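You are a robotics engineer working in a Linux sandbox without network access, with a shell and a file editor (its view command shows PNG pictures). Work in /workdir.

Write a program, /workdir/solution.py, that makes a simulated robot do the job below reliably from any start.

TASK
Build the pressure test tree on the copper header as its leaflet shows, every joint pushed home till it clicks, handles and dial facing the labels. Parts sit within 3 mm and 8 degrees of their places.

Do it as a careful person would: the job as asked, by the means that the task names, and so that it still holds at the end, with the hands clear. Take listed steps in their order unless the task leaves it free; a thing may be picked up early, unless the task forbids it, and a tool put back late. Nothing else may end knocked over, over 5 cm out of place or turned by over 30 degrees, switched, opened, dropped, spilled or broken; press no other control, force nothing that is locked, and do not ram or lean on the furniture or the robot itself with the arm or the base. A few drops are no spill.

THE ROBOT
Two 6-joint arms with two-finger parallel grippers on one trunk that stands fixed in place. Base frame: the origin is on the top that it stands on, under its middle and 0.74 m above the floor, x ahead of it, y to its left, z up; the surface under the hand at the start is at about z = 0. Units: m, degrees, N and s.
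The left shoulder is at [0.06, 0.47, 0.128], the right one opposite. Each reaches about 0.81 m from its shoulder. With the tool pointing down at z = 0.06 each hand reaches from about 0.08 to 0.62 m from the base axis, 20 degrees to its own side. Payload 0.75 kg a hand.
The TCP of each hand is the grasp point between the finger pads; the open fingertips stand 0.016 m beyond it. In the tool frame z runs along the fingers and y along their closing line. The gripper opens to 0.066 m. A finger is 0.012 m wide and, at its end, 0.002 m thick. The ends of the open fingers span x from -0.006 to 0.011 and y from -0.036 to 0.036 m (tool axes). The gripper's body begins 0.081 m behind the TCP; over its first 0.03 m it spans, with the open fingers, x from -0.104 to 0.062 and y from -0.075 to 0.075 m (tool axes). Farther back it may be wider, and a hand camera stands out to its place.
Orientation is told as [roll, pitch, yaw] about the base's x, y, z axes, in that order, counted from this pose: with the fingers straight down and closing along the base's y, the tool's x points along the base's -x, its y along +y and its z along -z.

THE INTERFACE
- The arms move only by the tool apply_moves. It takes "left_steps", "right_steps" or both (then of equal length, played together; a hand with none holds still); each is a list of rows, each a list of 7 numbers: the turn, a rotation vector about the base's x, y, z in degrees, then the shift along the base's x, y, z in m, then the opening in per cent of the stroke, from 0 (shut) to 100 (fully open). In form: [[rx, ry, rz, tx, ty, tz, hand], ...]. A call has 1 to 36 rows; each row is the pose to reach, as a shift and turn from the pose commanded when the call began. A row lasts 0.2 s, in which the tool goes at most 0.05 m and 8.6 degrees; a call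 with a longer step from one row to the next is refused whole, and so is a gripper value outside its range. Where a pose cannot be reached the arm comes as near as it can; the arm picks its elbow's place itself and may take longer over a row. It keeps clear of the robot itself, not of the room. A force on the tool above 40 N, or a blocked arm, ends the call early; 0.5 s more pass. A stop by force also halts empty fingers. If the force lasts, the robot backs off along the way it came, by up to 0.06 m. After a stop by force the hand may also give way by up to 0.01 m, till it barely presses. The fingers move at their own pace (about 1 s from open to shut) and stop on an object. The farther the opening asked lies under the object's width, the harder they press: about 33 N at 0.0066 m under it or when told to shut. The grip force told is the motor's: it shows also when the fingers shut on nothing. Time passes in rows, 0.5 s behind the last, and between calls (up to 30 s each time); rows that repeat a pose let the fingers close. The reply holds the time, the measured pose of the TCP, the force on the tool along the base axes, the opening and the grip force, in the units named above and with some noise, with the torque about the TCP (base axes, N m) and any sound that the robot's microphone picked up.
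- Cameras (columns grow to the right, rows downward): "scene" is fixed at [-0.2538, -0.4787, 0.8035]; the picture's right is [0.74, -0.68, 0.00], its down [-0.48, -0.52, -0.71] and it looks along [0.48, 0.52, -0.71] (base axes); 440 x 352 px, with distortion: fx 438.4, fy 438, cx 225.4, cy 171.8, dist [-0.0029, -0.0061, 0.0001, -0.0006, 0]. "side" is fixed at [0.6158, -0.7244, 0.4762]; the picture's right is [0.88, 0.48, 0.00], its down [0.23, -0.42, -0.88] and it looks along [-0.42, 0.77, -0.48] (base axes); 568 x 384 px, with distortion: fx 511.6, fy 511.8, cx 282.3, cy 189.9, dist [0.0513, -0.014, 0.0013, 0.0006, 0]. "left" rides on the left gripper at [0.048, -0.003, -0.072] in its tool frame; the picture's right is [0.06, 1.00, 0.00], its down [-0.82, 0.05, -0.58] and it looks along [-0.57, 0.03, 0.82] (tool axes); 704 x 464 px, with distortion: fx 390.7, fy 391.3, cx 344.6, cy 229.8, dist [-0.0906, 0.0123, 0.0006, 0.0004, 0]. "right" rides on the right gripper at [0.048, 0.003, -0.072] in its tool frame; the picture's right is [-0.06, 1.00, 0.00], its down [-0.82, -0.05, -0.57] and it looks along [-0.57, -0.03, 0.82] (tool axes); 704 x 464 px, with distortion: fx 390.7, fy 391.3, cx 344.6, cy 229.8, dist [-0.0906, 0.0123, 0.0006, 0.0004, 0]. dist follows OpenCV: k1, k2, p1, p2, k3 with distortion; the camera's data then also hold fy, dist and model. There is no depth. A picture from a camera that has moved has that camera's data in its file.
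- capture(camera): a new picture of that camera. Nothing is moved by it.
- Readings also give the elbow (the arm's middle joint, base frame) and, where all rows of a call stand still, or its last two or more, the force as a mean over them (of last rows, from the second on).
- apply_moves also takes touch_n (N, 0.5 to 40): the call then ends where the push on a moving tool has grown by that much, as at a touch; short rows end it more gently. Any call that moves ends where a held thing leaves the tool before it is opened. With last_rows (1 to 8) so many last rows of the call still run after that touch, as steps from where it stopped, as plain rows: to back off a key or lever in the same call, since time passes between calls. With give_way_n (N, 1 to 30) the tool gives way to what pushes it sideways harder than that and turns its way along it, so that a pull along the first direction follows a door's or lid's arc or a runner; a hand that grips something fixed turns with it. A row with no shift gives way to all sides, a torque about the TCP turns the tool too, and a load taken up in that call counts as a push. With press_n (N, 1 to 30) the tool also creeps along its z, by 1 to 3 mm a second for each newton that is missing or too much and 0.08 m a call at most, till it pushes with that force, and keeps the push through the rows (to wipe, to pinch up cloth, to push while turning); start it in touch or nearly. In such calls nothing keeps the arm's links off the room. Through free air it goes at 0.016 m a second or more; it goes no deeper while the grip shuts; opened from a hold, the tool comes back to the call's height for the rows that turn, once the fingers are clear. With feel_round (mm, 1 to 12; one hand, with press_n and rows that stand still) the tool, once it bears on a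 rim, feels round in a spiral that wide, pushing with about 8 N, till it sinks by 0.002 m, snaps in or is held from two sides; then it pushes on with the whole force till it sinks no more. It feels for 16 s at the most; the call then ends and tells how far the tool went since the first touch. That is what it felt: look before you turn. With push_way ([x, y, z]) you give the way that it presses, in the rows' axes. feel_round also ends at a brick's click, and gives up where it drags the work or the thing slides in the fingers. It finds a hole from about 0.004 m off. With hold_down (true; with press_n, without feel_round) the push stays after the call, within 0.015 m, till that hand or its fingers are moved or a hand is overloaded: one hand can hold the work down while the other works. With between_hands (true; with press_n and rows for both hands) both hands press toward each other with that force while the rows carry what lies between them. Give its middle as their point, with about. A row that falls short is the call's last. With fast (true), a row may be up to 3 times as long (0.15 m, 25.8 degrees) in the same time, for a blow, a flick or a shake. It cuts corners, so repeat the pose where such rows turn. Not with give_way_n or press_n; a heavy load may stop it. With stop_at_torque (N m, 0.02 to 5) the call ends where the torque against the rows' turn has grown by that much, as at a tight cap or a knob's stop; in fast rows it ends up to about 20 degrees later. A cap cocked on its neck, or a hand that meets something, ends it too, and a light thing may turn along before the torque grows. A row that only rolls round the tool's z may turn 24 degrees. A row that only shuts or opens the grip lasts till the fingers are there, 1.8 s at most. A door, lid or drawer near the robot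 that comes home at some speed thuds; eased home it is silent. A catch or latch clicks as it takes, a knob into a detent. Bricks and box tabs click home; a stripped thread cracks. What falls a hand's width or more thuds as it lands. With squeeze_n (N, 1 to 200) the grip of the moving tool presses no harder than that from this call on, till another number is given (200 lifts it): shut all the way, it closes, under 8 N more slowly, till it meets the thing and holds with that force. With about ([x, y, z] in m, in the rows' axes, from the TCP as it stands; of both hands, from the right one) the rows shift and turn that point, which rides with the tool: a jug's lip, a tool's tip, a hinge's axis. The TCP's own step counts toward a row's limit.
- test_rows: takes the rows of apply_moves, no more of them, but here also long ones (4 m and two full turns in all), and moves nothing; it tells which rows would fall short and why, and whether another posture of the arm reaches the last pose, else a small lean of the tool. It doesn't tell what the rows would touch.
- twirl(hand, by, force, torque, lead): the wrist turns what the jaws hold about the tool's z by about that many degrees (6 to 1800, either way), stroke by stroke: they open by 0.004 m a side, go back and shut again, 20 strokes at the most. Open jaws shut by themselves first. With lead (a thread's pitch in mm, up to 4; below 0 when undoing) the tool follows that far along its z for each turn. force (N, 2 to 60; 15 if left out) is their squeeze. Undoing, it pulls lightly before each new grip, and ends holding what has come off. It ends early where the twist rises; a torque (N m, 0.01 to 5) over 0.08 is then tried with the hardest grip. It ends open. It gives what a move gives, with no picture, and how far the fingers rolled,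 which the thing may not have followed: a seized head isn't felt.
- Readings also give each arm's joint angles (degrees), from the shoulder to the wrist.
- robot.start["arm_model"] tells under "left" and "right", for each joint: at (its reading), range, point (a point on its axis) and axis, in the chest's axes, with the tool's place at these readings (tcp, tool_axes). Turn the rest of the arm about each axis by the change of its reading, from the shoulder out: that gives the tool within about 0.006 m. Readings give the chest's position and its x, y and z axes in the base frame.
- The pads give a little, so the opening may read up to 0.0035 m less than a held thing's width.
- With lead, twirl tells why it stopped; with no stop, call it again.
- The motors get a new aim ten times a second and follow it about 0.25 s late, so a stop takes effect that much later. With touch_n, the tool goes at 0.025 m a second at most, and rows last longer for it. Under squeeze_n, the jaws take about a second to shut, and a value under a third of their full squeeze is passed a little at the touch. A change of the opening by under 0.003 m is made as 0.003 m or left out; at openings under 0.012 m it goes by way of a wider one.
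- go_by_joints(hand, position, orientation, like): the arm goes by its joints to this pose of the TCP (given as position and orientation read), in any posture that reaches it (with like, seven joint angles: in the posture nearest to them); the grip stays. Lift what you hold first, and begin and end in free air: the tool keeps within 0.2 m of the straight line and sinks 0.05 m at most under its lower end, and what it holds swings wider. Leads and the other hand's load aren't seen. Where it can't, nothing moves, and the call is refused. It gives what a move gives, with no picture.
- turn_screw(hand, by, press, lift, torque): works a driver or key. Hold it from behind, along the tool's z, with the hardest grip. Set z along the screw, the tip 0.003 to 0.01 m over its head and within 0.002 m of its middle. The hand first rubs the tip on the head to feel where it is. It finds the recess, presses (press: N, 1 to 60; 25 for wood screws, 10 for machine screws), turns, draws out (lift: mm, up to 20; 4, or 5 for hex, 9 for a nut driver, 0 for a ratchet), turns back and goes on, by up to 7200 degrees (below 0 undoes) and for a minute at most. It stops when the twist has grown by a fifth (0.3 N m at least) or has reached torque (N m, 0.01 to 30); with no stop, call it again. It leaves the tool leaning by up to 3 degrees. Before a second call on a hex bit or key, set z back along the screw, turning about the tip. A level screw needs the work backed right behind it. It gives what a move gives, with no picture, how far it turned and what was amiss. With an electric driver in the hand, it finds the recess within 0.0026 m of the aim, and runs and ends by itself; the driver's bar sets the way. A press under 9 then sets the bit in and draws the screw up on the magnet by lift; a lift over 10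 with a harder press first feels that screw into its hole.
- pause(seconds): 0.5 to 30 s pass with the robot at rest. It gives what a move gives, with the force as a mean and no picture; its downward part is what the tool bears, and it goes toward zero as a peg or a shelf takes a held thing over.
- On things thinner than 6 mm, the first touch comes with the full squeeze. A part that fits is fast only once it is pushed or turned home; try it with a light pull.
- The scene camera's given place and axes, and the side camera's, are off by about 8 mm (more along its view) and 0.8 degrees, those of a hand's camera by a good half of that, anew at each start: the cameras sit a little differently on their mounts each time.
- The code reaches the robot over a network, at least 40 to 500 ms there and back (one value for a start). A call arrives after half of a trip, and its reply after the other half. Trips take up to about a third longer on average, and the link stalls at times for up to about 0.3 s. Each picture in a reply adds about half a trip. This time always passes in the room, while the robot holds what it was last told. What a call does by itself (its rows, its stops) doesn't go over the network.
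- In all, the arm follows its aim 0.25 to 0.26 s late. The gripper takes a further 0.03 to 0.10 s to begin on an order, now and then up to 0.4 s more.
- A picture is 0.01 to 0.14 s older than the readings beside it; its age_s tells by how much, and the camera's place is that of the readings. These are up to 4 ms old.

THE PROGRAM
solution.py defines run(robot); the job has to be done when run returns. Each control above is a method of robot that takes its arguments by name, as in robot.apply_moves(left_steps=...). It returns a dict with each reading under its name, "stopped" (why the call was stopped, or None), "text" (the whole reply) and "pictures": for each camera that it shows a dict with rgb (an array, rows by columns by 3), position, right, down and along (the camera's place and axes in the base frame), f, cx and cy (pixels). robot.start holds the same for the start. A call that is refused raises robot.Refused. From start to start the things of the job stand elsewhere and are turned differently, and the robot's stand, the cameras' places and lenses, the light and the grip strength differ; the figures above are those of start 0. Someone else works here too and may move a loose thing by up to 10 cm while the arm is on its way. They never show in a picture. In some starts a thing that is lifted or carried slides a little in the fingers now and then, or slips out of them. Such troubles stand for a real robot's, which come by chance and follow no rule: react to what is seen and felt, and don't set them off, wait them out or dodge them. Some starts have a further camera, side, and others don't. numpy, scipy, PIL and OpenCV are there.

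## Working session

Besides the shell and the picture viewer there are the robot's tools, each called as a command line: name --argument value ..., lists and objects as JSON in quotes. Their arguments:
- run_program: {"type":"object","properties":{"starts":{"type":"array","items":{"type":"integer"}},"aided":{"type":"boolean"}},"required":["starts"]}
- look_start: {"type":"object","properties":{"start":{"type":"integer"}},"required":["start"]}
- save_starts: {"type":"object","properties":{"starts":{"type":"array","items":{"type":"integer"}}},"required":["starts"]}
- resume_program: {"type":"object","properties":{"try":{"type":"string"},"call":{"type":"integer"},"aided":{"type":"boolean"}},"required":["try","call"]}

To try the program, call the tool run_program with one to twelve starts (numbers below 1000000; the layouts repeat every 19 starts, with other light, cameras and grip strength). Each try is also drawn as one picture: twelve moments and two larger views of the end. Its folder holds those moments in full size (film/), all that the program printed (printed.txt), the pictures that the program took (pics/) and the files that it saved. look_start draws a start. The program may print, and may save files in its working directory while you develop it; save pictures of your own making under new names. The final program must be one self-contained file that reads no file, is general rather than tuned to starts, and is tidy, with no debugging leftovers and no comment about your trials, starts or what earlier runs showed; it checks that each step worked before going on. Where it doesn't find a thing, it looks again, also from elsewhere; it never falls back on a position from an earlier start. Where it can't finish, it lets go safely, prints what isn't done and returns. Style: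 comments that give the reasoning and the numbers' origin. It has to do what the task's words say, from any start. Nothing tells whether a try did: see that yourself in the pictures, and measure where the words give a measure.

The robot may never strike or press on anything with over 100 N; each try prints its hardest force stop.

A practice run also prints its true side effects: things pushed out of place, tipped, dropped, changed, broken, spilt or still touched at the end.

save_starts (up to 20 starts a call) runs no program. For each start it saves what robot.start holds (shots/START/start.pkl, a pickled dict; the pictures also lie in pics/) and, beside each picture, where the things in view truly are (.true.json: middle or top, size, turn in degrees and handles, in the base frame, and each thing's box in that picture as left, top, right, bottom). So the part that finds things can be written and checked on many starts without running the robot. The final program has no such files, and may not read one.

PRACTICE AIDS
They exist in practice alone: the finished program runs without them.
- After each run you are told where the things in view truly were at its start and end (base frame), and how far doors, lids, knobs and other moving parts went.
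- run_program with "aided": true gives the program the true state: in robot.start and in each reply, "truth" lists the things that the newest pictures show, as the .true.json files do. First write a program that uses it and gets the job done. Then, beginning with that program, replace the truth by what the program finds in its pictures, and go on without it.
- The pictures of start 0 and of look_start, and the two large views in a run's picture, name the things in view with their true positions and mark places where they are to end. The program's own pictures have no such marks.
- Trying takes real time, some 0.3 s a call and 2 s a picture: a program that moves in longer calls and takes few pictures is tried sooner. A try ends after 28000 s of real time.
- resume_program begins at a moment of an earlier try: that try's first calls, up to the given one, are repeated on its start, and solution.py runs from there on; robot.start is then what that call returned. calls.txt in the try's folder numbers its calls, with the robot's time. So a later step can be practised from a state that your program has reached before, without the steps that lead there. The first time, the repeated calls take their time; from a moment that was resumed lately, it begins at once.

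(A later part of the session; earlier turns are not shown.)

run_program --starts '[100,101,102,103,104,105,106,107,108,109,110,111]'

```text
start 100: the program ran to its end; ended at 1485 s after 759 calls; force stops 0; side effects: none; picture: runs/031_start100/film.png
truly, at the start (base frame, m): red riser pipe middle [0.29, -0.192, 0.036], turned -90.0 degrees; red push-fit valve middle [0.409, 0.302, 0.02], turned 86.0 degrees; hammer arrestor middle [0.175, -0.305, 0.013], turned -78.0 degrees; blue riser pipe middle [0.22, -0.192, 0.036], turned -90.0 degrees; blue push-fit valve middle [0.252, 0.215, 0.029], turned -25.0 degrees; test gauge middle [0.333, -0.325, 0.011], turned -100.0 degrees; white riser pipe middle [0.36, -0.192, 0.036], turned -90.0 degrees; white push-fit valve middle [0.413, 0.058, 0.02], turned -110.0 degrees; air fill nipple middle [0.215, -0.055, 0.011], turned 20.0 degrees; shower trim plate middle [0.285, -0.48, 0.017], turned -90.0 degrees; shower lever middle [0.43, -0.488, 0.018], turned 180.0 degrees
truly, at the end (base frame, m): red riser pipe middle [0.3, 0.085, 0.083], turned -90.0 degrees; red push-fit valve middle [0.293, 0.085, 0.132], turned -91.0 degrees; hammer arrestor middle [0.299, 0.085, 0.195], turned -121.0 degrees; blue riser pipe middle [0.3, 0.0, 0.083], turned -9.0 degrees; blue push-fit valve middle [0.293, 0.0, 0.132], turned -86.0 degrees; test gauge middle [0.299, 0.001, 0.192], turned -90.0 degrees; white riser pipe middle [0.3, -0.085, 0.083], turned -88.0 degrees; white push-fit valve middle [0.293, -0.085, 0.132], turned -89.0 degrees; air fill nipple middle [0.3, -0.085, 0.18], turned 92.0 degrees; shower trim plate middle [0.285, -0.48, 0.017], turned -90.0 degrees; shower lever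 middle [0.43, -0.488, 0.018], turned 180.0 degrees; shower valve leaflet middle [0.589, -0.72, 0.133], turned -90.0 degrees
All nine parts have clicked home.

start 101: the program ran to its end; ended at 1276 s after 776 calls; force stops 0; side effects: none; picture: runs/031_start101/film.png
truly, at the start (base frame, m): red riser pipe middle [0.29, -0.142, 0.036], turned -90.0 degrees; red push-fit valve middle [0.167, 0.1, 0.02], turned 54.0 degrees; hammer arrestor middle [0.34, -0.272, 0.013], turned 141.0 degrees; blue riser pipe middle [0.22, -0.142, 0.036], turned -90.0 degrees; blue push-fit valve middle [0.106, 0.27, 0.02], turned 122.0 degrees; test gauge middle [0.254, -0.282, 0.011], turned 7.0 degrees; white riser pipe middle [0.36, -0.142, 0.036], turned -90.0 degrees; white push-fit valve middle [0.402, 0.251, 0.02], turned 179.0 degrees; air fill nipple middle [0.218, -0.012, 0.011], turned 166.0 degrees; pressure test tree leaflet middle [0.574, 0.045, 0.133], turned -90.0 degrees; shower trim plate middle [0.285, -0.43, 0.017], turned -90.0 degrees; shower lever middle [0.43, -0.438, 0.018], turned 180.0 degrees
truly, at the end (base frame, m): red riser pipe middle [0.3, 0.135, 0.083], turned -93.0 degrees; red push-fit valve middle [0.293, 0.135, 0.132], turned -90.0 degrees; hammer arrestor middle [0.3, 0.135, 0.195], turned -121.0 degrees; blue riser pipe middle [0.3, 0.05, 0.083], turned -61.0 degrees; blue push-fit valve middle [0.293, 0.05, 0.132], turned -91.0 degrees; test gauge middle [0.3, 0.051, 0.192], turned -90.0 degrees; white riser pipe middle [0.3, -0.035, 0.083], turned -118.0 degrees; white push-fit valve middle [0.293, -0.036, 0.132], turned -88.0 degrees; air fill nipple middle [0.299, -0.036, 0.18], turned -141.0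 degrees; shower trim plate middle [0.285, -0.43, 0.017], turned -90.0 degrees; shower lever middle [0.43, -0.438, 0.018], turned 180.0 degrees; shower valve leaflet middle [0.589, -0.67, 0.133], turned -90.0 degrees
All nine parts have clicked home.

start 102: the program ran to its end; ended at 1441 s after 776 calls; force stops 0; side effects: none; picture: runs/031_start102/film.png
truly, at the start (base frame, m): red riser pipe middle [0.29, -0.092, 0.036], turned -90.0 degrees; red push-fit valve middle [0.184, 0.077, 0.02], turned 107.0 degrees; hammer arrestor middle [0.097, -0.248, 0.013], turned -144.0 degrees; blue riser pipe middle [0.22, -0.092, 0.036], turned -90.0 degrees; blue push-fit valve middle [0.24, 0.345, 0.026], turned 126.0 degrees; test gauge middle [0.138, -0.106, 0.011], turned -54.0 degrees; white riser pipe middle [0.36, -0.092, 0.036], turned -90.0 degrees; white push-fit valve middle [0.085, 0.16, 0.02], turned 176.0 degrees; air fill nipple middle [0.128, 0.005, 0.011], turned 110.0 degrees; pressure test tree leaflet middle [0.536, 0.185, 0.133], turned -90.0 degrees; shower trim plate middle [0.285, -0.38, 0.017], turned -90.0 degrees; shower lever middle [0.43, -0.388, 0.018], turned 180.0 degrees
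truly, at the end (base frame, m): red riser pipe middle [0.3, 0.185, 0.083], turned -121.0 degrees; red push-fit valve middle [0.293, 0.185, 0.132], turned -91.0 degrees; hammer arrestor middle [0.3, 0.185, 0.195], turned -120.0 degrees; blue riser pipe middle [0.3, 0.1, 0.083], turned -46.0 degrees; blue push-fit valve middle [0.293, 0.1, 0.132], turned -91.0 degrees; test gauge middle [0.3, 0.1, 0.192], turned -89.0 degrees; white riser pipe middle [0.3, 0.015, 0.083], turned -22.0 degrees; white push-fit valve middle [0.293, 0.016, 0.132], turned -93.0 degrees; air fill nipple middle [0.3, 0.016, 0.18], turned 65.0 degrees; shower trim plate middle [0.285, -0.38, 0.017], turned -90.0 degrees; shower lever middle [0.43, -0.388, 0.018], turned 180.0 degrees; shower valve leaflet middle [0.589, -0.62, 0.133], turned -90.0 degrees; pressure test tree leaflet middle [0.536, 0.185, 0.133], turned -90.0 degrees; chrome sleeve middle [0.368, -0.8, 0.025], turned -90.0 degrees
The blue valve slipped out of the fingers.
All nine parts have clicked home.

start 103: the program ran to its end; ended at 1578 s after 863 calls; force stops 0; side effects: none; picture: runs/031_start103/film.png
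truly, at the start (base frame, m): red riser pipe middle [0.29, -0.092, 0.036], turned -90.0 degrees; red push-fit valve middle [0.424, 0.299, 0.021], turned 9.0 degrees; hammer arrestor middle [0.144, -0.004, 0.013], turned 171.0 degrees; blue riser pipe middle [0.22, -0.092, 0.036], turned -90.0 degrees; blue push-fit valve middle [0.087, 0.216, 0.02], turned -146.0 degrees; test gauge middle [0.172, 0.151, 0.011], turned 142.0 degrees; white riser pipe middle [0.36, -0.092, 0.036], turned -90.0 degrees; white push-fit valve middle [0.385, 0.073, 0.017], turned 71.0 degrees; air fill nipple middle [0.183, -0.208, 0.011], turned 110.0 degrees; pressure test tree leaflet middle [0.541, 0.03, 0.133], turned -90.0 degrees; shower trim plate middle [0.285, -0.38, 0.017], turned -90.0 degrees; shower lever middle [0.43, -0.388, 0.018], turned 180.0 degrees
truly, at the end (base frame, m): red riser pipe middle [0.3, 0.185, 0.083], turned -104.0 degrees; red push-fit valve middle [0.294, 0.186, 0.132], turned -94.0 degrees; hammer arrestor middle [0.3, 0.186, 0.195], turned 77.0 degrees; blue riser pipe middle [0.3, 0.1, 0.083], turned -145.0 degrees; blue push-fit valve middle [0.293, 0.1, 0.132], turned -90.0 degrees; test gauge middle [0.299, 0.102, 0.192], turned -91.0 degrees; white riser pipe middle [0.3, 0.015, 0.083], turned -150.0 degrees; white push-fit valve middle [0.293, 0.015, 0.132], turned -89.0 degrees; air fill nipple middle [0.3, 0.016, 0.18], turned 116.0 degrees; shower trim plate middle [0.285, -0.38, 0.017], turned -90.0 degrees; shower lever middle [0.43, -0.388, 0.018], turned 180.0 degrees; shower valve leaflet middle [0.589, -0.62, 0.133], turned -90.0 degrees; chrome sleeve middle [0.368, -0.8, 0.025], turned -90.0 degrees
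The blue valve slipped out of the fingers.
The gauge slipped out of the fingers.
All nine parts have clicked home.

start 104: the program ran to its end; ended at 1415 s after 801 calls; force stops 0; side effects: none; picture: runs/031_start104/film.png
truly, at the start (base frame, m): red riser pipe middle [0.29, -0.092, 0.036], turned -90.0 degrees; red push-fit valve middle [0.434, -0.013, 0.02], turned -16.0 degrees; hammer arrestor middle [0.204, -0.008, 0.013], turned -25.0 degrees; blue riser pipe middle [0.22, -0.092, 0.036], turned -90.0 degrees; blue push-fit valve middle [0.2, 0.199, 0.017], turned 57.0 degrees; test gauge middle [0.125, -0.182, 0.011], turned 38.0 degrees; white riser pipe middle [0.36, -0.092, 0.036], turned -90.0 degrees; white push-fit valve middle [0.421, 0.272, 0.017], turned 97.0 degrees; air fill nipple middle [0.411, -0.139, 0.011], turned 162.0 degrees; pressure test tree leaflet middle [0.575, 0.148, 0.133], turned -92.0 degrees; shower trim plate middle [0.285, -0.38, 0.017], turned -90.0 degrees; shower lever middle [0.43, -0.388, 0.018], turned 180.0 degrees
truly, at the end (base frame, m): red riser pipe middle [0.3, 0.185, 0.083], turned -115.0 degrees; red push-fit valve middle [0.293, 0.185, 0.132], turned -91.0 degrees; hammer arrestor middle [0.3, 0.185, 0.195], turned -148.0 degrees; blue riser pipe middle [0.3, 0.1, 0.083], turned -53.0 degrees; blue push-fit valve middle [0.293, 0.1, 0.132], turned -89.0 degrees; test gauge middle [0.3, 0.1, 0.192], turned -91.0 degrees; white riser pipe middle [0.3, 0.015, 0.083], turned -146.0 degrees; white push-fit valve middle [0.293, 0.015, 0.132], turned -92.0 degrees; air fill nipple middle [0.298, 0.015, 0.18], turned -129.0 degrees; shower trim plate middle [0.285, -0.38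, 0.017], turned -90.0 degrees; shower lever middle [0.43, -0.388, 0.018], turned 180.0 degrees; shower valve leaflet middle [0.589, -0.62, 0.133], turned -90.0 degrees; chrome sleeve middle [0.368, -0.8, 0.025], turned -90.0 degrees
All nine parts have clicked home.

start 105: the program ran to its end; ended at 1513 s after 858 calls; force stops 0; side effects: none; picture: runs/031_start105/film.png
truly, at the start (base frame, m): red riser pipe middle [0.29, -0.192, 0.036], turned -90.0 degrees; red push-fit valve middle [0.392, 0.317, 0.02], turned 36.0 degrees; hammer arrestor middle [0.191, 0.039, 0.013], turned 49.0 degrees; blue riser pipe middle [0.22, -0.192, 0.036], turned -90.0 degrees; blue push-fit valve middle [0.381, 0.155, 0.019], turned 131.0 degrees; test gauge middle [0.37, 0.034, 0.011], turned 20.0 degrees; white riser pipe middle [0.36, -0.192, 0.036], turned -90.0 degrees; white push-fit valve middle [0.121, 0.197, 0.017], turned 118.0 degrees; air fill nipple middle [0.396, -0.092, 0.011], turned -11.0 degrees; pressure test tree leaflet middle [0.578, -0.027, 0.133], turned -88.0 degrees; shower trim plate middle [0.285, -0.48, 0.017], turned -90.0 degrees; shower lever middle [0.43, -0.488, 0.018], turned 180.0 degrees
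truly, at the end (base frame, m): red riser pipe middle [0.3, 0.085, 0.083], turned -68.0 degrees; red push-fit valve middle [0.293, 0.085, 0.132], turned -91.0 degrees; hammer arrestor middle [0.3, 0.086, 0.195], turned 147.0 degrees; blue riser pipe middle [0.3, 0.0, 0.083], turned -61.0 degrees; blue push-fit valve middle [0.293, 0.0, 0.132], turned -90.0 degrees; test gauge middle [0.299, 0.001, 0.192], turned -90.0 degrees; white riser pipe middle [0.3, -0.085, 0.083], turned -94.0 degrees; white push-fit valve middle [0.294, -0.085, 0.132], turned -90.0 degrees; air fill nipple middle [0.3, -0.085, 0.18], turned 100.0 degrees; shower trim plate middle [0.285, -0.48, 0.017], turned -90.0 degrees; shower lever middle [0.43, -0.488, 0.018], turned 180.0 degrees; shower valve leaflet middle [0.589, -0.72, 0.133], turned -90.0 degrees
The white valve slipped out of the fingers.
The white valve slipped out of the fingers.
All nine parts have clicked home.

start 106: the program ran to its end; ended at 1544 s after 933 calls; force stops 0; side effects: none; picture: runs/031_start106/film.png
truly, at the start (base frame, m): red riser pipe middle [0.29, -0.142, 0.036], turned -90.0 degrees; red push-fit valve middle [0.266, 0.307, 0.019], turned -112.0 degrees; hammer arrestor middle [0.447, -0.204, 0.013], turned 12.0 degrees; blue riser pipe middle [0.22, -0.142, 0.036], turned -90.0 degrees; blue push-fit valve middle [0.197, 0.31, 0.017], turned -94.0 degrees; test gauge middle [0.417, 0.088, 0.011], turned 173.0 degrees; white riser pipe middle [0.36, -0.142, 0.036], turned -90.0 degrees; white push-fit valve middle [0.218, 0.105, 0.02], turned -11.0 degrees; air fill nipple middle [0.316, -0.283, 0.011], turned 17.0 degrees; pressure test tree leaflet middle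 [0.589, 0.05, 0.133], turned -90.0 degrees; shower trim plate middle [0.285, -0.43, 0.017], turned -90.0 degrees; shower lever middle [0.43, -0.438, 0.018], turned 180.0 degrees
truly, at the end (base frame, m): red riser pipe middle [0.3, 0.135, 0.083], turned -102.0 degrees; red push-fit valve middle [0.293, 0.135, 0.132], turned -90.0 degrees; hammer arrestor middle [0.299, 0.134, 0.195], turned -107.0 degrees; blue riser pipe middle [0.3, 0.05, 0.083], turned -159.0 degrees; blue push-fit valve middle [0.293, 0.05, 0.132], turned -91.0 degrees; test gauge middle [0.299, 0.051, 0.192], turned -90.0 degrees; white riser pipe middle [0.3, -0.035, 0.083], turned -112.0 degrees; white push-fit valve middle [0.293, -0.036, 0.132], turned -88.0 degrees; air fill nipple middle [0.3, -0.036, 0.18], turned 116.0 degrees; shower trim plate middle [0.285, -0.43, 0.017], turned -90.0 degrees; shower lever middle [0.43, -0.438, 0.018], turned 180.0 degrees; shower valve leaflet middle [0.589, -0.67, 0.133], turned -90.0 degrees
All nine parts have clicked home.

start 107: the program ran to its end; ended at 1522 s after 878 calls; force stops 0; side effects: none; picture: runs/031_start107/film.png
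truly, at the start (base frame, m): red riser pipe middle [0.29, -0.192, 0.036], turned -90.0 degrees; red push-fit valve middle [0.342, 0.308, 0.017], turned 123.0 degrees; hammer arrestor middle [0.379, 0.041, 0.013], turned 147.0 degrees; blue riser pipe middle [0.22, -0.192, 0.036], turned -90.0 degrees; blue push-fit valve middle [0.215, 0.063, 0.029], turned 38.0 degrees; test gauge middle [0.178, -0.316, 0.011], turned -127.0 degrees; white riser pipe middle [0.36, -0.192, 0.036], turned -90.0 degrees; white push-fit valve middle [0.437, -0.066, 0.02], turned -47.0 degrees; air fill nipple middle [0.469, -0.202, 0.011], turned 99.0 degrees; pressure test tree leaflet middle [0.564, 0.072, 0.133], turned -87.0 degrees; shower trim plate middle [0.285, -0.48, 0.017], turned -90.0 degrees; shower lever middle [0.43, -0.488, 0.018], turned 180.0 degrees
truly, at the end (base frame, m): red riser pipe middle [0.3, 0.085, 0.083], turned -76.0 degrees; red push-fit valve middle [0.294, 0.086, 0.132], turned -91.0 degrees; hammer arrestor middle [0.3, 0.087, 0.195], turned 142.0 degrees; blue riser pipe middle [0.3, 0.0, 0.083], turned -21.0 degrees; blue push-fit valve middle [0.294, -0.001, 0.132], turned -88.0 degrees; test gauge middle [0.3, -0.001, 0.192], turned -90.0 degrees; white riser pipe middle [0.3, -0.085, 0.083], turned -97.0 degrees; white push-fit valve middle [0.294, -0.085, 0.132], turned -89.0 degrees; air fill nipple middle [0.3, -0.085, 0.18], turned 94.0 degrees; shower trim plate middle [0.285, -0.48, 0.017], turned -90.0 degrees; shower lever middle [0.43, -0.488, 0.018], turned 180.0 degrees; shower valve leaflet middle [0.589, -0.72, 0.133], turned -90.0 degrees
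All nine parts have clicked home.

start 108: the program ran to its end; ended at 1459 s after 811 calls; force stops 1, the hardest at 40 N; side effects: none; picture: runs/031_start108/film.png
truly, at the start (base frame, m): red riser pipe middle [0.29, -0.092, 0.036], turned -90.0 degrees; red push-fit valve middle [0.423, 0.167, 0.02], turned 32.0 degrees; hammer arrestor middle [0.147, -0.208, 0.013], turned 145.0 degrees; blue riser pipe middle [0.22, -0.092, 0.036], turned -90.0 degrees; blue push-fit valve middle [0.41, 0.3, 0.019], turned 160.0 degrees; test gauge middle [0.3, -0.22, 0.011], turned -56.0 degrees; white riser pipe middle [0.36, -0.092, 0.036], turned -90.0 degrees; white push-fit valve middle [0.144, 0.276, 0.02], turned -93.0 degrees; air fill nipple middle [0.129, 0.121, 0.011], turned 30.0 degrees; pressure test tree leaflet middle [0.589, 0.1, 0.133], turned -90.0 degrees; shower trim plate middle [0.285, -0.38, 0.017], turned -90.0 degrees; shower lever middle [0.43, -0.388, 0.018], turned 180.0 degrees
truly, at the end (base frame, m): red riser pipe middle [0.3, 0.185, 0.083], turned -113.0 degrees; red push-fit valve middle [0.293, 0.185, 0.132], turned -92.0 degrees; hammer arrestor middle [0.3, 0.185, 0.195], turned -107.0 degrees; blue riser pipe middle [0.3, 0.1, 0.083], turned -64.0 degrees; blue push-fit valve middle [0.293, 0.1, 0.132], turned -90.0 degrees; test gauge middle [0.3, 0.101, 0.192], turned -91.0 degrees; white riser pipe middle [0.3, 0.015, 0.083], turned -150.0 degrees; white push-fit valve middle [0.293, 0.016, 0.132], turned -93.0 degrees; air fill nipple middle [0.299, 0.016, 0.18], turned 66.0 degrees; shower trim plate middle [0.285, -0.38, 0.017], turned -90.0 degrees; shower lever middle [0.43, -0.388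, 0.018], turned 180.0 degrees; shower valve leaflet middle [0.589, -0.62, 0.133], turned -90.0 degrees; chrome sleeve middle [0.368, -0.8, 0.025], turned -90.0 degrees
All nine parts have clicked home.

start 109: the program ran to its end; ended at 1447 s after 819 calls; force stops 0; side effects: none; picture: runs/031_start109/film.png
truly, at the start (base frame, m): red riser pipe middle [0.29, -0.242, 0.036], turned -90.0 degrees; red push-fit valve middle [0.455, -0.162, 0.02], turned -24.0 degrees; hammer arrestor middle [0.143, -0.245, 0.013], turned -179.0 degrees; blue riser pipe middle [0.22, -0.242, 0.036], turned -90.0 degrees; blue push-fit valve middle [0.397, 0.086, 0.02], turned -178.0 degrees; test gauge middle [0.418, -0.343, 0.011], turned 83.0 degrees; white riser pipe middle [0.36, -0.242, 0.036], turned -90.0 degrees; white push-fit valve middle [0.206, 0.063, 0.017], turned -46.0 degrees; air fill nipple middle [0.407, -0.041, 0.011], turned 144.0 degrees; shower trim plate middle [0.285, -0.53, 0.017], turned -90.0 degrees; shower lever middle [0.43, -0.538, 0.018], turned 180.0 degrees
truly, at the end (base frame, m): red riser pipe middle [0.3, 0.035, 0.083], turned -90.0 degrees; red push-fit valve middle [0.293, 0.035, 0.132], turned -89.0 degrees; hammer arrestor middle [0.3, 0.035, 0.195], turned -126.0 degrees; blue riser pipe middle [0.3, -0.05, 0.083], turned -48.0 degrees; blue push-fit valve middle [0.293, -0.05, 0.132], turned -89.0 degrees; test gauge middle [0.3, -0.05, 0.192], turned -90.0 degrees; white riser pipe middle [0.3, -0.135, 0.083], turned -64.0 degrees; white push-fit valve middle [0.293, -0.135, 0.132], turned -90.0 degrees; air fill nipple middle [0.3, -0.135, 0.18], turned -147.0 degrees; shower trim plate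 middle [0.285, -0.53, 0.017], turned -90.0 degrees; shower lever middle [0.43, -0.538, 0.018], turned 180.0 degrees
All nine parts have clicked home.

start 110: the program ran to its end; ended at 1570 s after 777 calls; force stops 0; side effects: none; picture: runs/031_start110/film.png
truly, at the start (base frame, m): red riser pipe middle [0.29, -0.192, 0.036], turned -90.0 degrees; red push-fit valve middle [0.206, 0.259, 0.017], turned -48.0 degrees; hammer arrestor middle [0.424, 0.014, 0.013], turned 14.0 degrees; blue riser pipe middle [0.22, -0.192, 0.036], turned -90.0 degrees; blue push-fit valve middle [0.211, -0.099, 0.023], turned 162.0 degrees; test gauge middle [0.514, -0.306, 0.011], turned -11.0 degrees; white riser pipe middle [0.36, -0.192, 0.036], turned -90.0 degrees; white push-fit valve middle [0.17, 0.162, 0.021], turned -136.0 degrees; air fill nipple middle [0.405, -0.097, 0.011], turned 42.0 degrees; pressure test tree leaflet middle [0.568, 0.059, 0.133], turned -93.0 degrees; shower trim plate middle [0.285, -0.48, 0.017], turned -90.0 degrees; shower lever middle [0.43, -0.487, 0.018], turned 180.0 degrees
truly, at the end (base frame, m): red riser pipe middle [0.3, 0.085, 0.083], turned -94.0 degrees; red push-fit valve middle [0.293, 0.085, 0.132], turned -90.0 degrees; hammer arrestor middle [0.3, 0.085, 0.195], turned -157.0 degrees; blue riser pipe middle [0.3, 0.0, 0.083], turned -48.0 degrees; blue push-fit valve middle [0.293, 0.0, 0.132], turned -92.0 degrees; test gauge middle [0.299, 0.001, 0.192], turned -90.0 degrees; white riser pipe middle [0.3, -0.085, 0.083], turned -91.0 degrees; white push-fit valve middle [0.293, -0.085, 0.132], turned -89.0 degrees; air fill nipple middle [0.299, -0.086, 0.18], turned -135.0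 degrees; shower trim plate middle [0.285, -0.48, 0.017], turned -90.0 degrees; shower lever middle [0.43, -0.487, 0.018], turned 180.0 degrees; shower valve leaflet middle [0.589, -0.72, 0.133], turned -90.0 degrees
All nine parts have clicked home.

start 111: the program ran to its end; ended at 1681 s after 1024 calls; force stops 0; side effects: none; picture: runs/031_start111/film.png
truly, at the start (base frame, m): red riser pipe middle [0.29, -0.242, 0.036], turned -90.0 degrees; red push-fit valve middle [0.419, 0.117, 0.021], turned -13.0 degrees; hammer arrestor middle [0.167, -0.366, 0.013], turned 74.0 degrees; blue riser pipe middle [0.22, -0.242, 0.036], turned -90.0 degrees; blue push-fit valve middle [0.18, 0.141, 0.019], turned 6.0 degrees; test gauge middle [0.151, -0.244, 0.011], turned -22.0 degrees; white riser pipe middle [0.36, -0.242, 0.036], turned -90.0 degrees; white push-fit valve middle [0.153, -0.022, 0.02], turned 81.0 degrees; air fill nipple middle [0.323, -0.384, 0.011], turned -109.0 degrees; shower trim plate middle [0.285, -0.53, 0.017], turned -90.0 degrees; shower lever middle [0.43, -0.538, 0.018], turned 180.0 degrees
truly, at the end (base frame, m): red riser pipe middle [0.3, 0.035, 0.083], turned -96.0 degrees; red push-fit valve middle [0.293, 0.035, 0.132], turned -91.0 degrees; hammer arrestor middle [0.3, 0.035, 0.195], turned -146.0 degrees; blue riser pipe middle [0.3, -0.05, 0.083], turned -21.0 degrees; blue push-fit valve middle [0.293, -0.05, 0.132], turned -90.0 degrees; test gauge middle [0.299, -0.051, 0.192], turned -90.0 degrees; white riser pipe middle [0.3, -0.135, 0.083], turned -93.0 degrees; white push-fit valve middle [0.293, -0.135, 0.132], turned -88.0 degrees; air fill nipple middle [0.3, -0.135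, 0.18], turned -129.0 degrees; shower trim plate middle [0.285, -0.53, 0.017], turned -90.0 degrees; shower lever middle [0.43, -0.538, 0.018], turned 180.0 degrees
All nine parts have clicked home.
```

```bash
cd /workdir; cp solution.py tmp/solution_031.py; ls runs | tail -13; ls runs/031_start103 runs/031_start103/film; grep -n -i "stop\|left the tool\|thud\|refus" runs/031_start1*/calls.txt | cut -c1-230 | head -30; head -c 1200 runs/031_start103/calls.txt
```

```text
030_start9
031_start100
031_start101
031_start102
031_start103
031_start104
031_start105
031_start106
031_start107
031_start108
031_start109
031_start110
031_start111
runs/031_start103:
calls.txt
film
film.png
pics
printed.txt
solution.py

runs/031_start103/film:
00_0s.png
01_41s.png
02_91s.png
03_165s.png
04_286s.png
05_400s.png
06_547s.png
07_748s.png
08_972s.png
09_1204s.png
10_1412s.png
11_1578s.png
1 0.1 s capture
2 0.4 s capture
3 3.5 s apply_moves
4 7.4 s apply_moves
5 7.5 s capture
6 11.8 s apply_moves
7 11.9 s capture
8 15.7 s apply_moves
9 15.8 s capture
10 17.6 s apply_moves
11 17.8 s capture
12 21.4 s apply_moves
13 21.6 s capture
14 28.2 s apply_moves
15 28.4 s capture
16 31.5 s apply_moves
17 31.7 s capture
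18 33.9 s apply_moves
19 34.0 s capture
20 41.0 s apply_moves
21 43.2 s apply_moves
22 43.4 s capture
23 46.0 s apply_moves
24 46.1 s capture
25 49.2 s apply_moves
26 49.4 s capture
27 52.3 s apply_moves
28 52.5 s capture
29 55.9 s apply_moves
30 56.0 s capture
31 57.6 s apply_moves
32 57.8 s capture
33 60.9 s apply_moves
34 61.1 s capture
35 69.1 s apply_moves
36 72.8 s apply_moves
37 73.0 s capture
38 76.6 s apply_moves
39 76.8 s capture
40 79.3 s apply_moves
41 79.5 s capture
42 90.8 s apply_moves
43 95.0 s apply_moves
44 95.2 s capture
45 98.8 s apply_moves
46 99.0 s capture
47 102.3 s apply_moves
48 102.5 s capture
49 105.2 s apply_moves
50 105.4 s capture
51 108.4 s apply_moves
52 108.5 s capture
53 110.5 s apply_moves
54 110.7 s capture
55 118.9 s apply_moves
56 122.2 s apply_moves
57 122.4 s capture
58 125.4 s apply_moves
59 125.6 s capture
60 128.9 s appl
```

View /workdir/runs/031_start103/film.png

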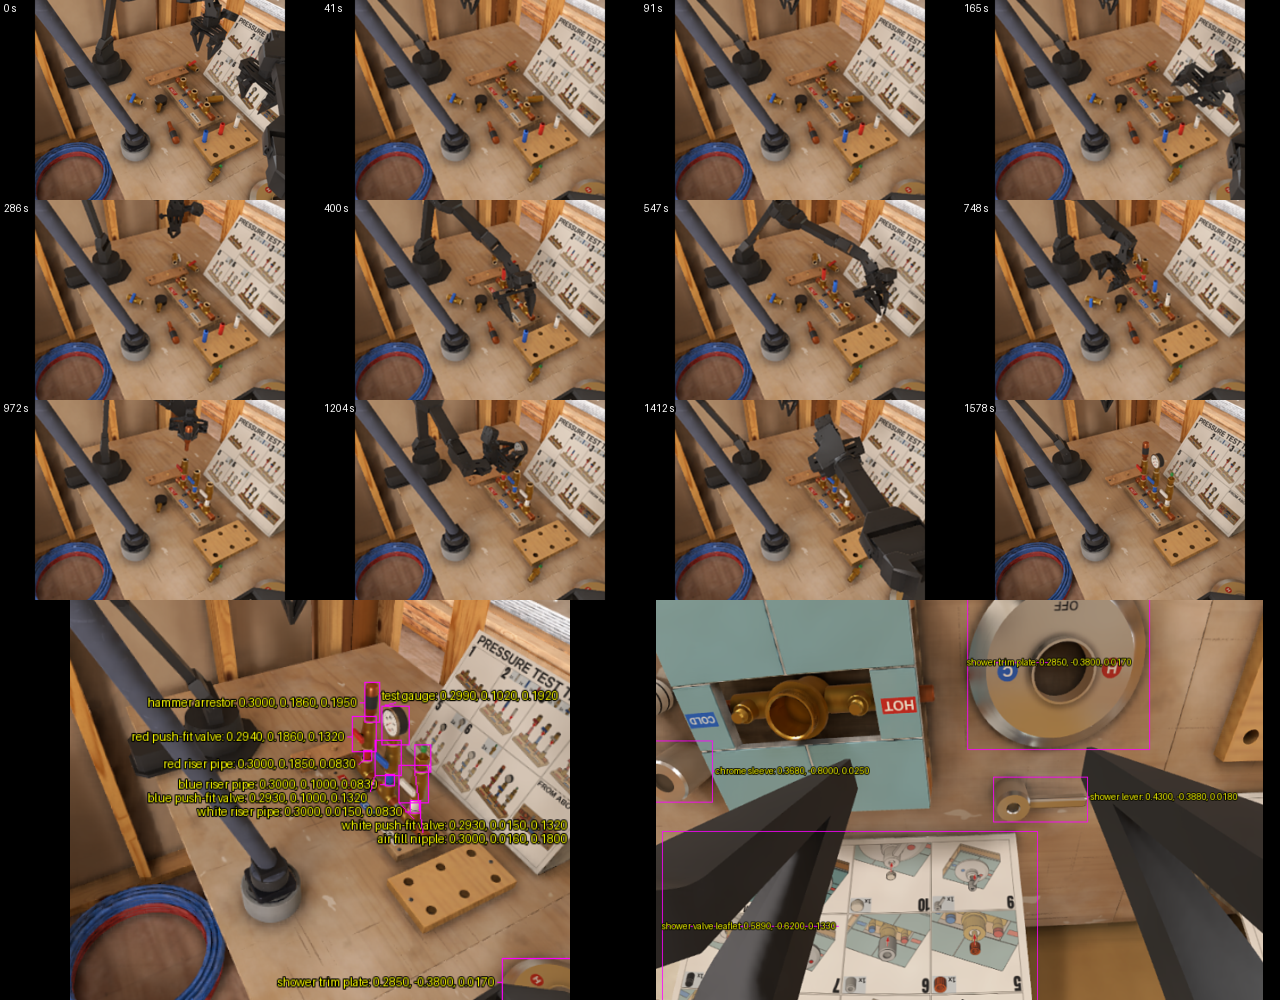

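```bash
cd /workdir; export OMP_NUM_THREADS=1 OPENBLAS_NUM_THREADS=1; ls -la runs/030_start*/log.pkl 2>/dev/null | head -3; for r in runs/030_start*; do echo $r; grep -A60 "== press \(arrestor\|gauge\|nipple\)" $r/log.txt | grep "truth.*home True" | cut -c1-110; done 2>/dev/null | head -70; cat tmp/y1.py
```

```text
-rw-r--r-- 1 agent agent 135399386 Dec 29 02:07 runs/030_start10/log.pkl
-rw-r--r-- 1 agent agent 154409119 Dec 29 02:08 runs/030_start11/log.pkl
-rw-r--r-- 1 agent agent 150298834 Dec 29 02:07 runs/030_start12/log.pkl
runs/030_start10
   truth ([0.3, 0.085, 0.195], 79.0, 0) seated True home True
   truth ([0.299, 0.001, 0.192], -89.0, 1) seated True home True
   truth ([0.3, -0.085, 0.18], 96.0, 0) seated True home True
   truth ([0.293, 0.085, 0.132], -90.0, 0) seated True home True
   truth ([0.293, 0.0, 0.132], -89.0, 1) seated True home True
   truth ([0.293, -0.085, 0.132], -89.0, 0) seated True home True
   truth ([0.299, 0.001, 0.192], -89.0, 1) seated True home True
runs/030_start11
   truth ([0.3, 0.135, 0.195], -108.0, 0) seated True home True
   truth ([0.3, 0.052, 0.192], -92.0, 1) seated True home True
   truth ([0.299, -0.035, 0.18], 110.0, 0) seated True home True
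   truth ([0.293, 0.135, 0.132], -90.0, 0) seated True home True
   truth ([0.293, 0.051, 0.132], -91.0, 1) seated True home True
   truth ([0.293, -0.035, 0.132], -89.0, 0) seated True home True
   truth ([0.3, 0.052, 0.192], -92.0, 1) seated True home True
runs/030_start12
   truth ([0.3, 0.086, 0.195], 83.0, 1) seated True home True
   truth ([0.301, 0.001, 0.192], -90.0, 1) seated True home True
   truth ([0.3, -0.085, 0.18], 105.0, 0) seated True home True
   truth ([0.294, 0.086, 0.132], -92.0, 1) seated True home True
   truth ([0.294, 0.0, 0.133], -91.0, 1) seated True home True
   truth ([0.293, -0.085, 0.132], -89.0, 0) seated True home True
   truth ([0.301, 0.001, 0.192], -90.0, 1) seated True home True
runs/030_start13
   truth ([0.3, 0.186, 0.195], -108.0, 0) seated True home True
   truth ([0.3, 0.101, 0.192], -91.0, 0) seated True home True
   truth ([0.3, 0.016, 0.18], 70.0, 1) seated True home True
   truth ([0.293, 0.185, 0.132], -91.0, 0) seated True home True
   truth ([0.293, 0.1, 0.132], -90.0, 0) seated True home True
   truth ([0.293, 0.016, 0.132], -91.0, 1) seated True home True
   truth ([0.3, 0.101, 0.192], -91.0, 0) seated True home True
runs/030_start14
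   truth ([0.299, 0.035, 0.195], -126.0, 0) seated True home True
   truth ([0.3, -0.051, 0.192], -89.0, 0) seated True home True
   truth ([0.299, -0.136, 0.18], -149.0, 1) seated True home True
   truth ([0.293, 0.035, 0.132], -91.0, 0) seated True home True
   truth ([0.293, -0.05, 0.132], -89.0, 0) seated True home True
   truth ([0.293, -0.135, 0.132], -90.0, 1) seated True home True
   truth ([0.3, -0.051, 0.192], -89.0, 0) seated True home True
runs/030_start15
   truth ([0.299, 0.085, 0.195], -153.0, 0) seated True home True
   truth ([0.299, 0.0, 0.192], -90.0, 1) seated True home True
   truth ([0.299, -0.085, 0.18], 90.0, 1) seated True home True
   truth ([0.293, 0.085, 0.132], -94.0, 0) seated True home True
   truth ([0.293, 0.0, 0.132], -91.0, 1) seated True home True
   truth ([0.293, -0.085, 0.132], -89.0, 1) seated True home True
   truth ([0.299, 0.0, 0.192], -90.0, 1) seated True home True
runs/030_start16
   truth ([0.3, 0.035, 0.195], -142.0, 0) seated True home True
   truth ([0.299, -0.051, 0.192], -92.0, 1) seated True home True
   truth ([0.3, -0.136, 0.18], -134.0, 1) seated True home True
   truth ([0.293, 0.035, 0.132], -91.0, 0) seated True home True
   truth ([0.293, -0.051, 0.132], -88.0, 1) seated True home True
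   truth ([0.293, -0.136, 0.132], -89.0, 1) seated True home True
   truth ([0.299, -0.051, 0.192], -92.0, 1) seated True home True
runs/030_start17
   truth ([0.3, 0.185, 0.195], -65.0, 0) seated True home True
   truth ([0.3, 0.1, 0.192], -92.0, 0) seated True home True
   truth ([0.299, 0.015, 0.18], 61.0, 1) seated True home True
   truth ([0.293, 0.185, 0.132], -90.0, 0) seated True home True
   truth ([0.293, 0.1, 0.132], -91.0, 0) seated True home True
   truth ([0.293, 0.015, 0.132], -91.0, 1) seated True home True
   truth ([0.3, 0.1, 0.192], -92.0, 0) seated True home True
runs/030_start2
   truth ([0.3, 0.285, 0.195], -118.0, 0) seated True home True
   truth ([0.299, 0.199, 0.192], -91.0, 1) seated True home True
   truth ([0.299, 0.115, 0.18], 98.0, 1) seated True home True
   truth ([0.293, 0.285, 0.132], -92.0, 0) seated True home True
   truth ([0.293, 0.2, 0.132], -89.0, 1) seated True home True
import re,glob,sys,numpy as np
E={}
for f in sorted(glob.glob(sys.argv[1]+'/log.txt')):
    last={}
    for blk in open(f).read().split('== ')[1:]:
        m=re.match(r'(\w+) (.*): call',blk)
        if not m: continue
        op,name=m.groups()
        if not ('valve' in name or 'gauge' in name): continue
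        s=re.findall(r'socket \[.*\] (\S+) ',blk);t=re.findall(r'truth \(\[.*\], (\S+), ',blk)
        if s and t:
            tr=last.get(name) if op=='press' else float(t[-1])
            if tr is not None: E.setdefault((name.split()[-1],op),[]).append(round((float(s[-1])-tr-90+180)%360-180,1))
            if op=='press': E.setdefault((name.split()[-1],'turned by press'),[]).append(float(t[-1])-tr)
        if t: last[name]=float(t[-1])
for k,v in sorted(E.items()): print(k,len(v),sorted(v)[:5],sorted(v)[-5:],np.std(v).round(1))
```

```bash
cd /workdir; rm -f runs/0[012]*/log.pkl; df -h . | tail -1; cmp solution.py tmp/solution_031.py && echo same
```

```text
/dev/vda        252G  5.4G   76G   7% /
same
```

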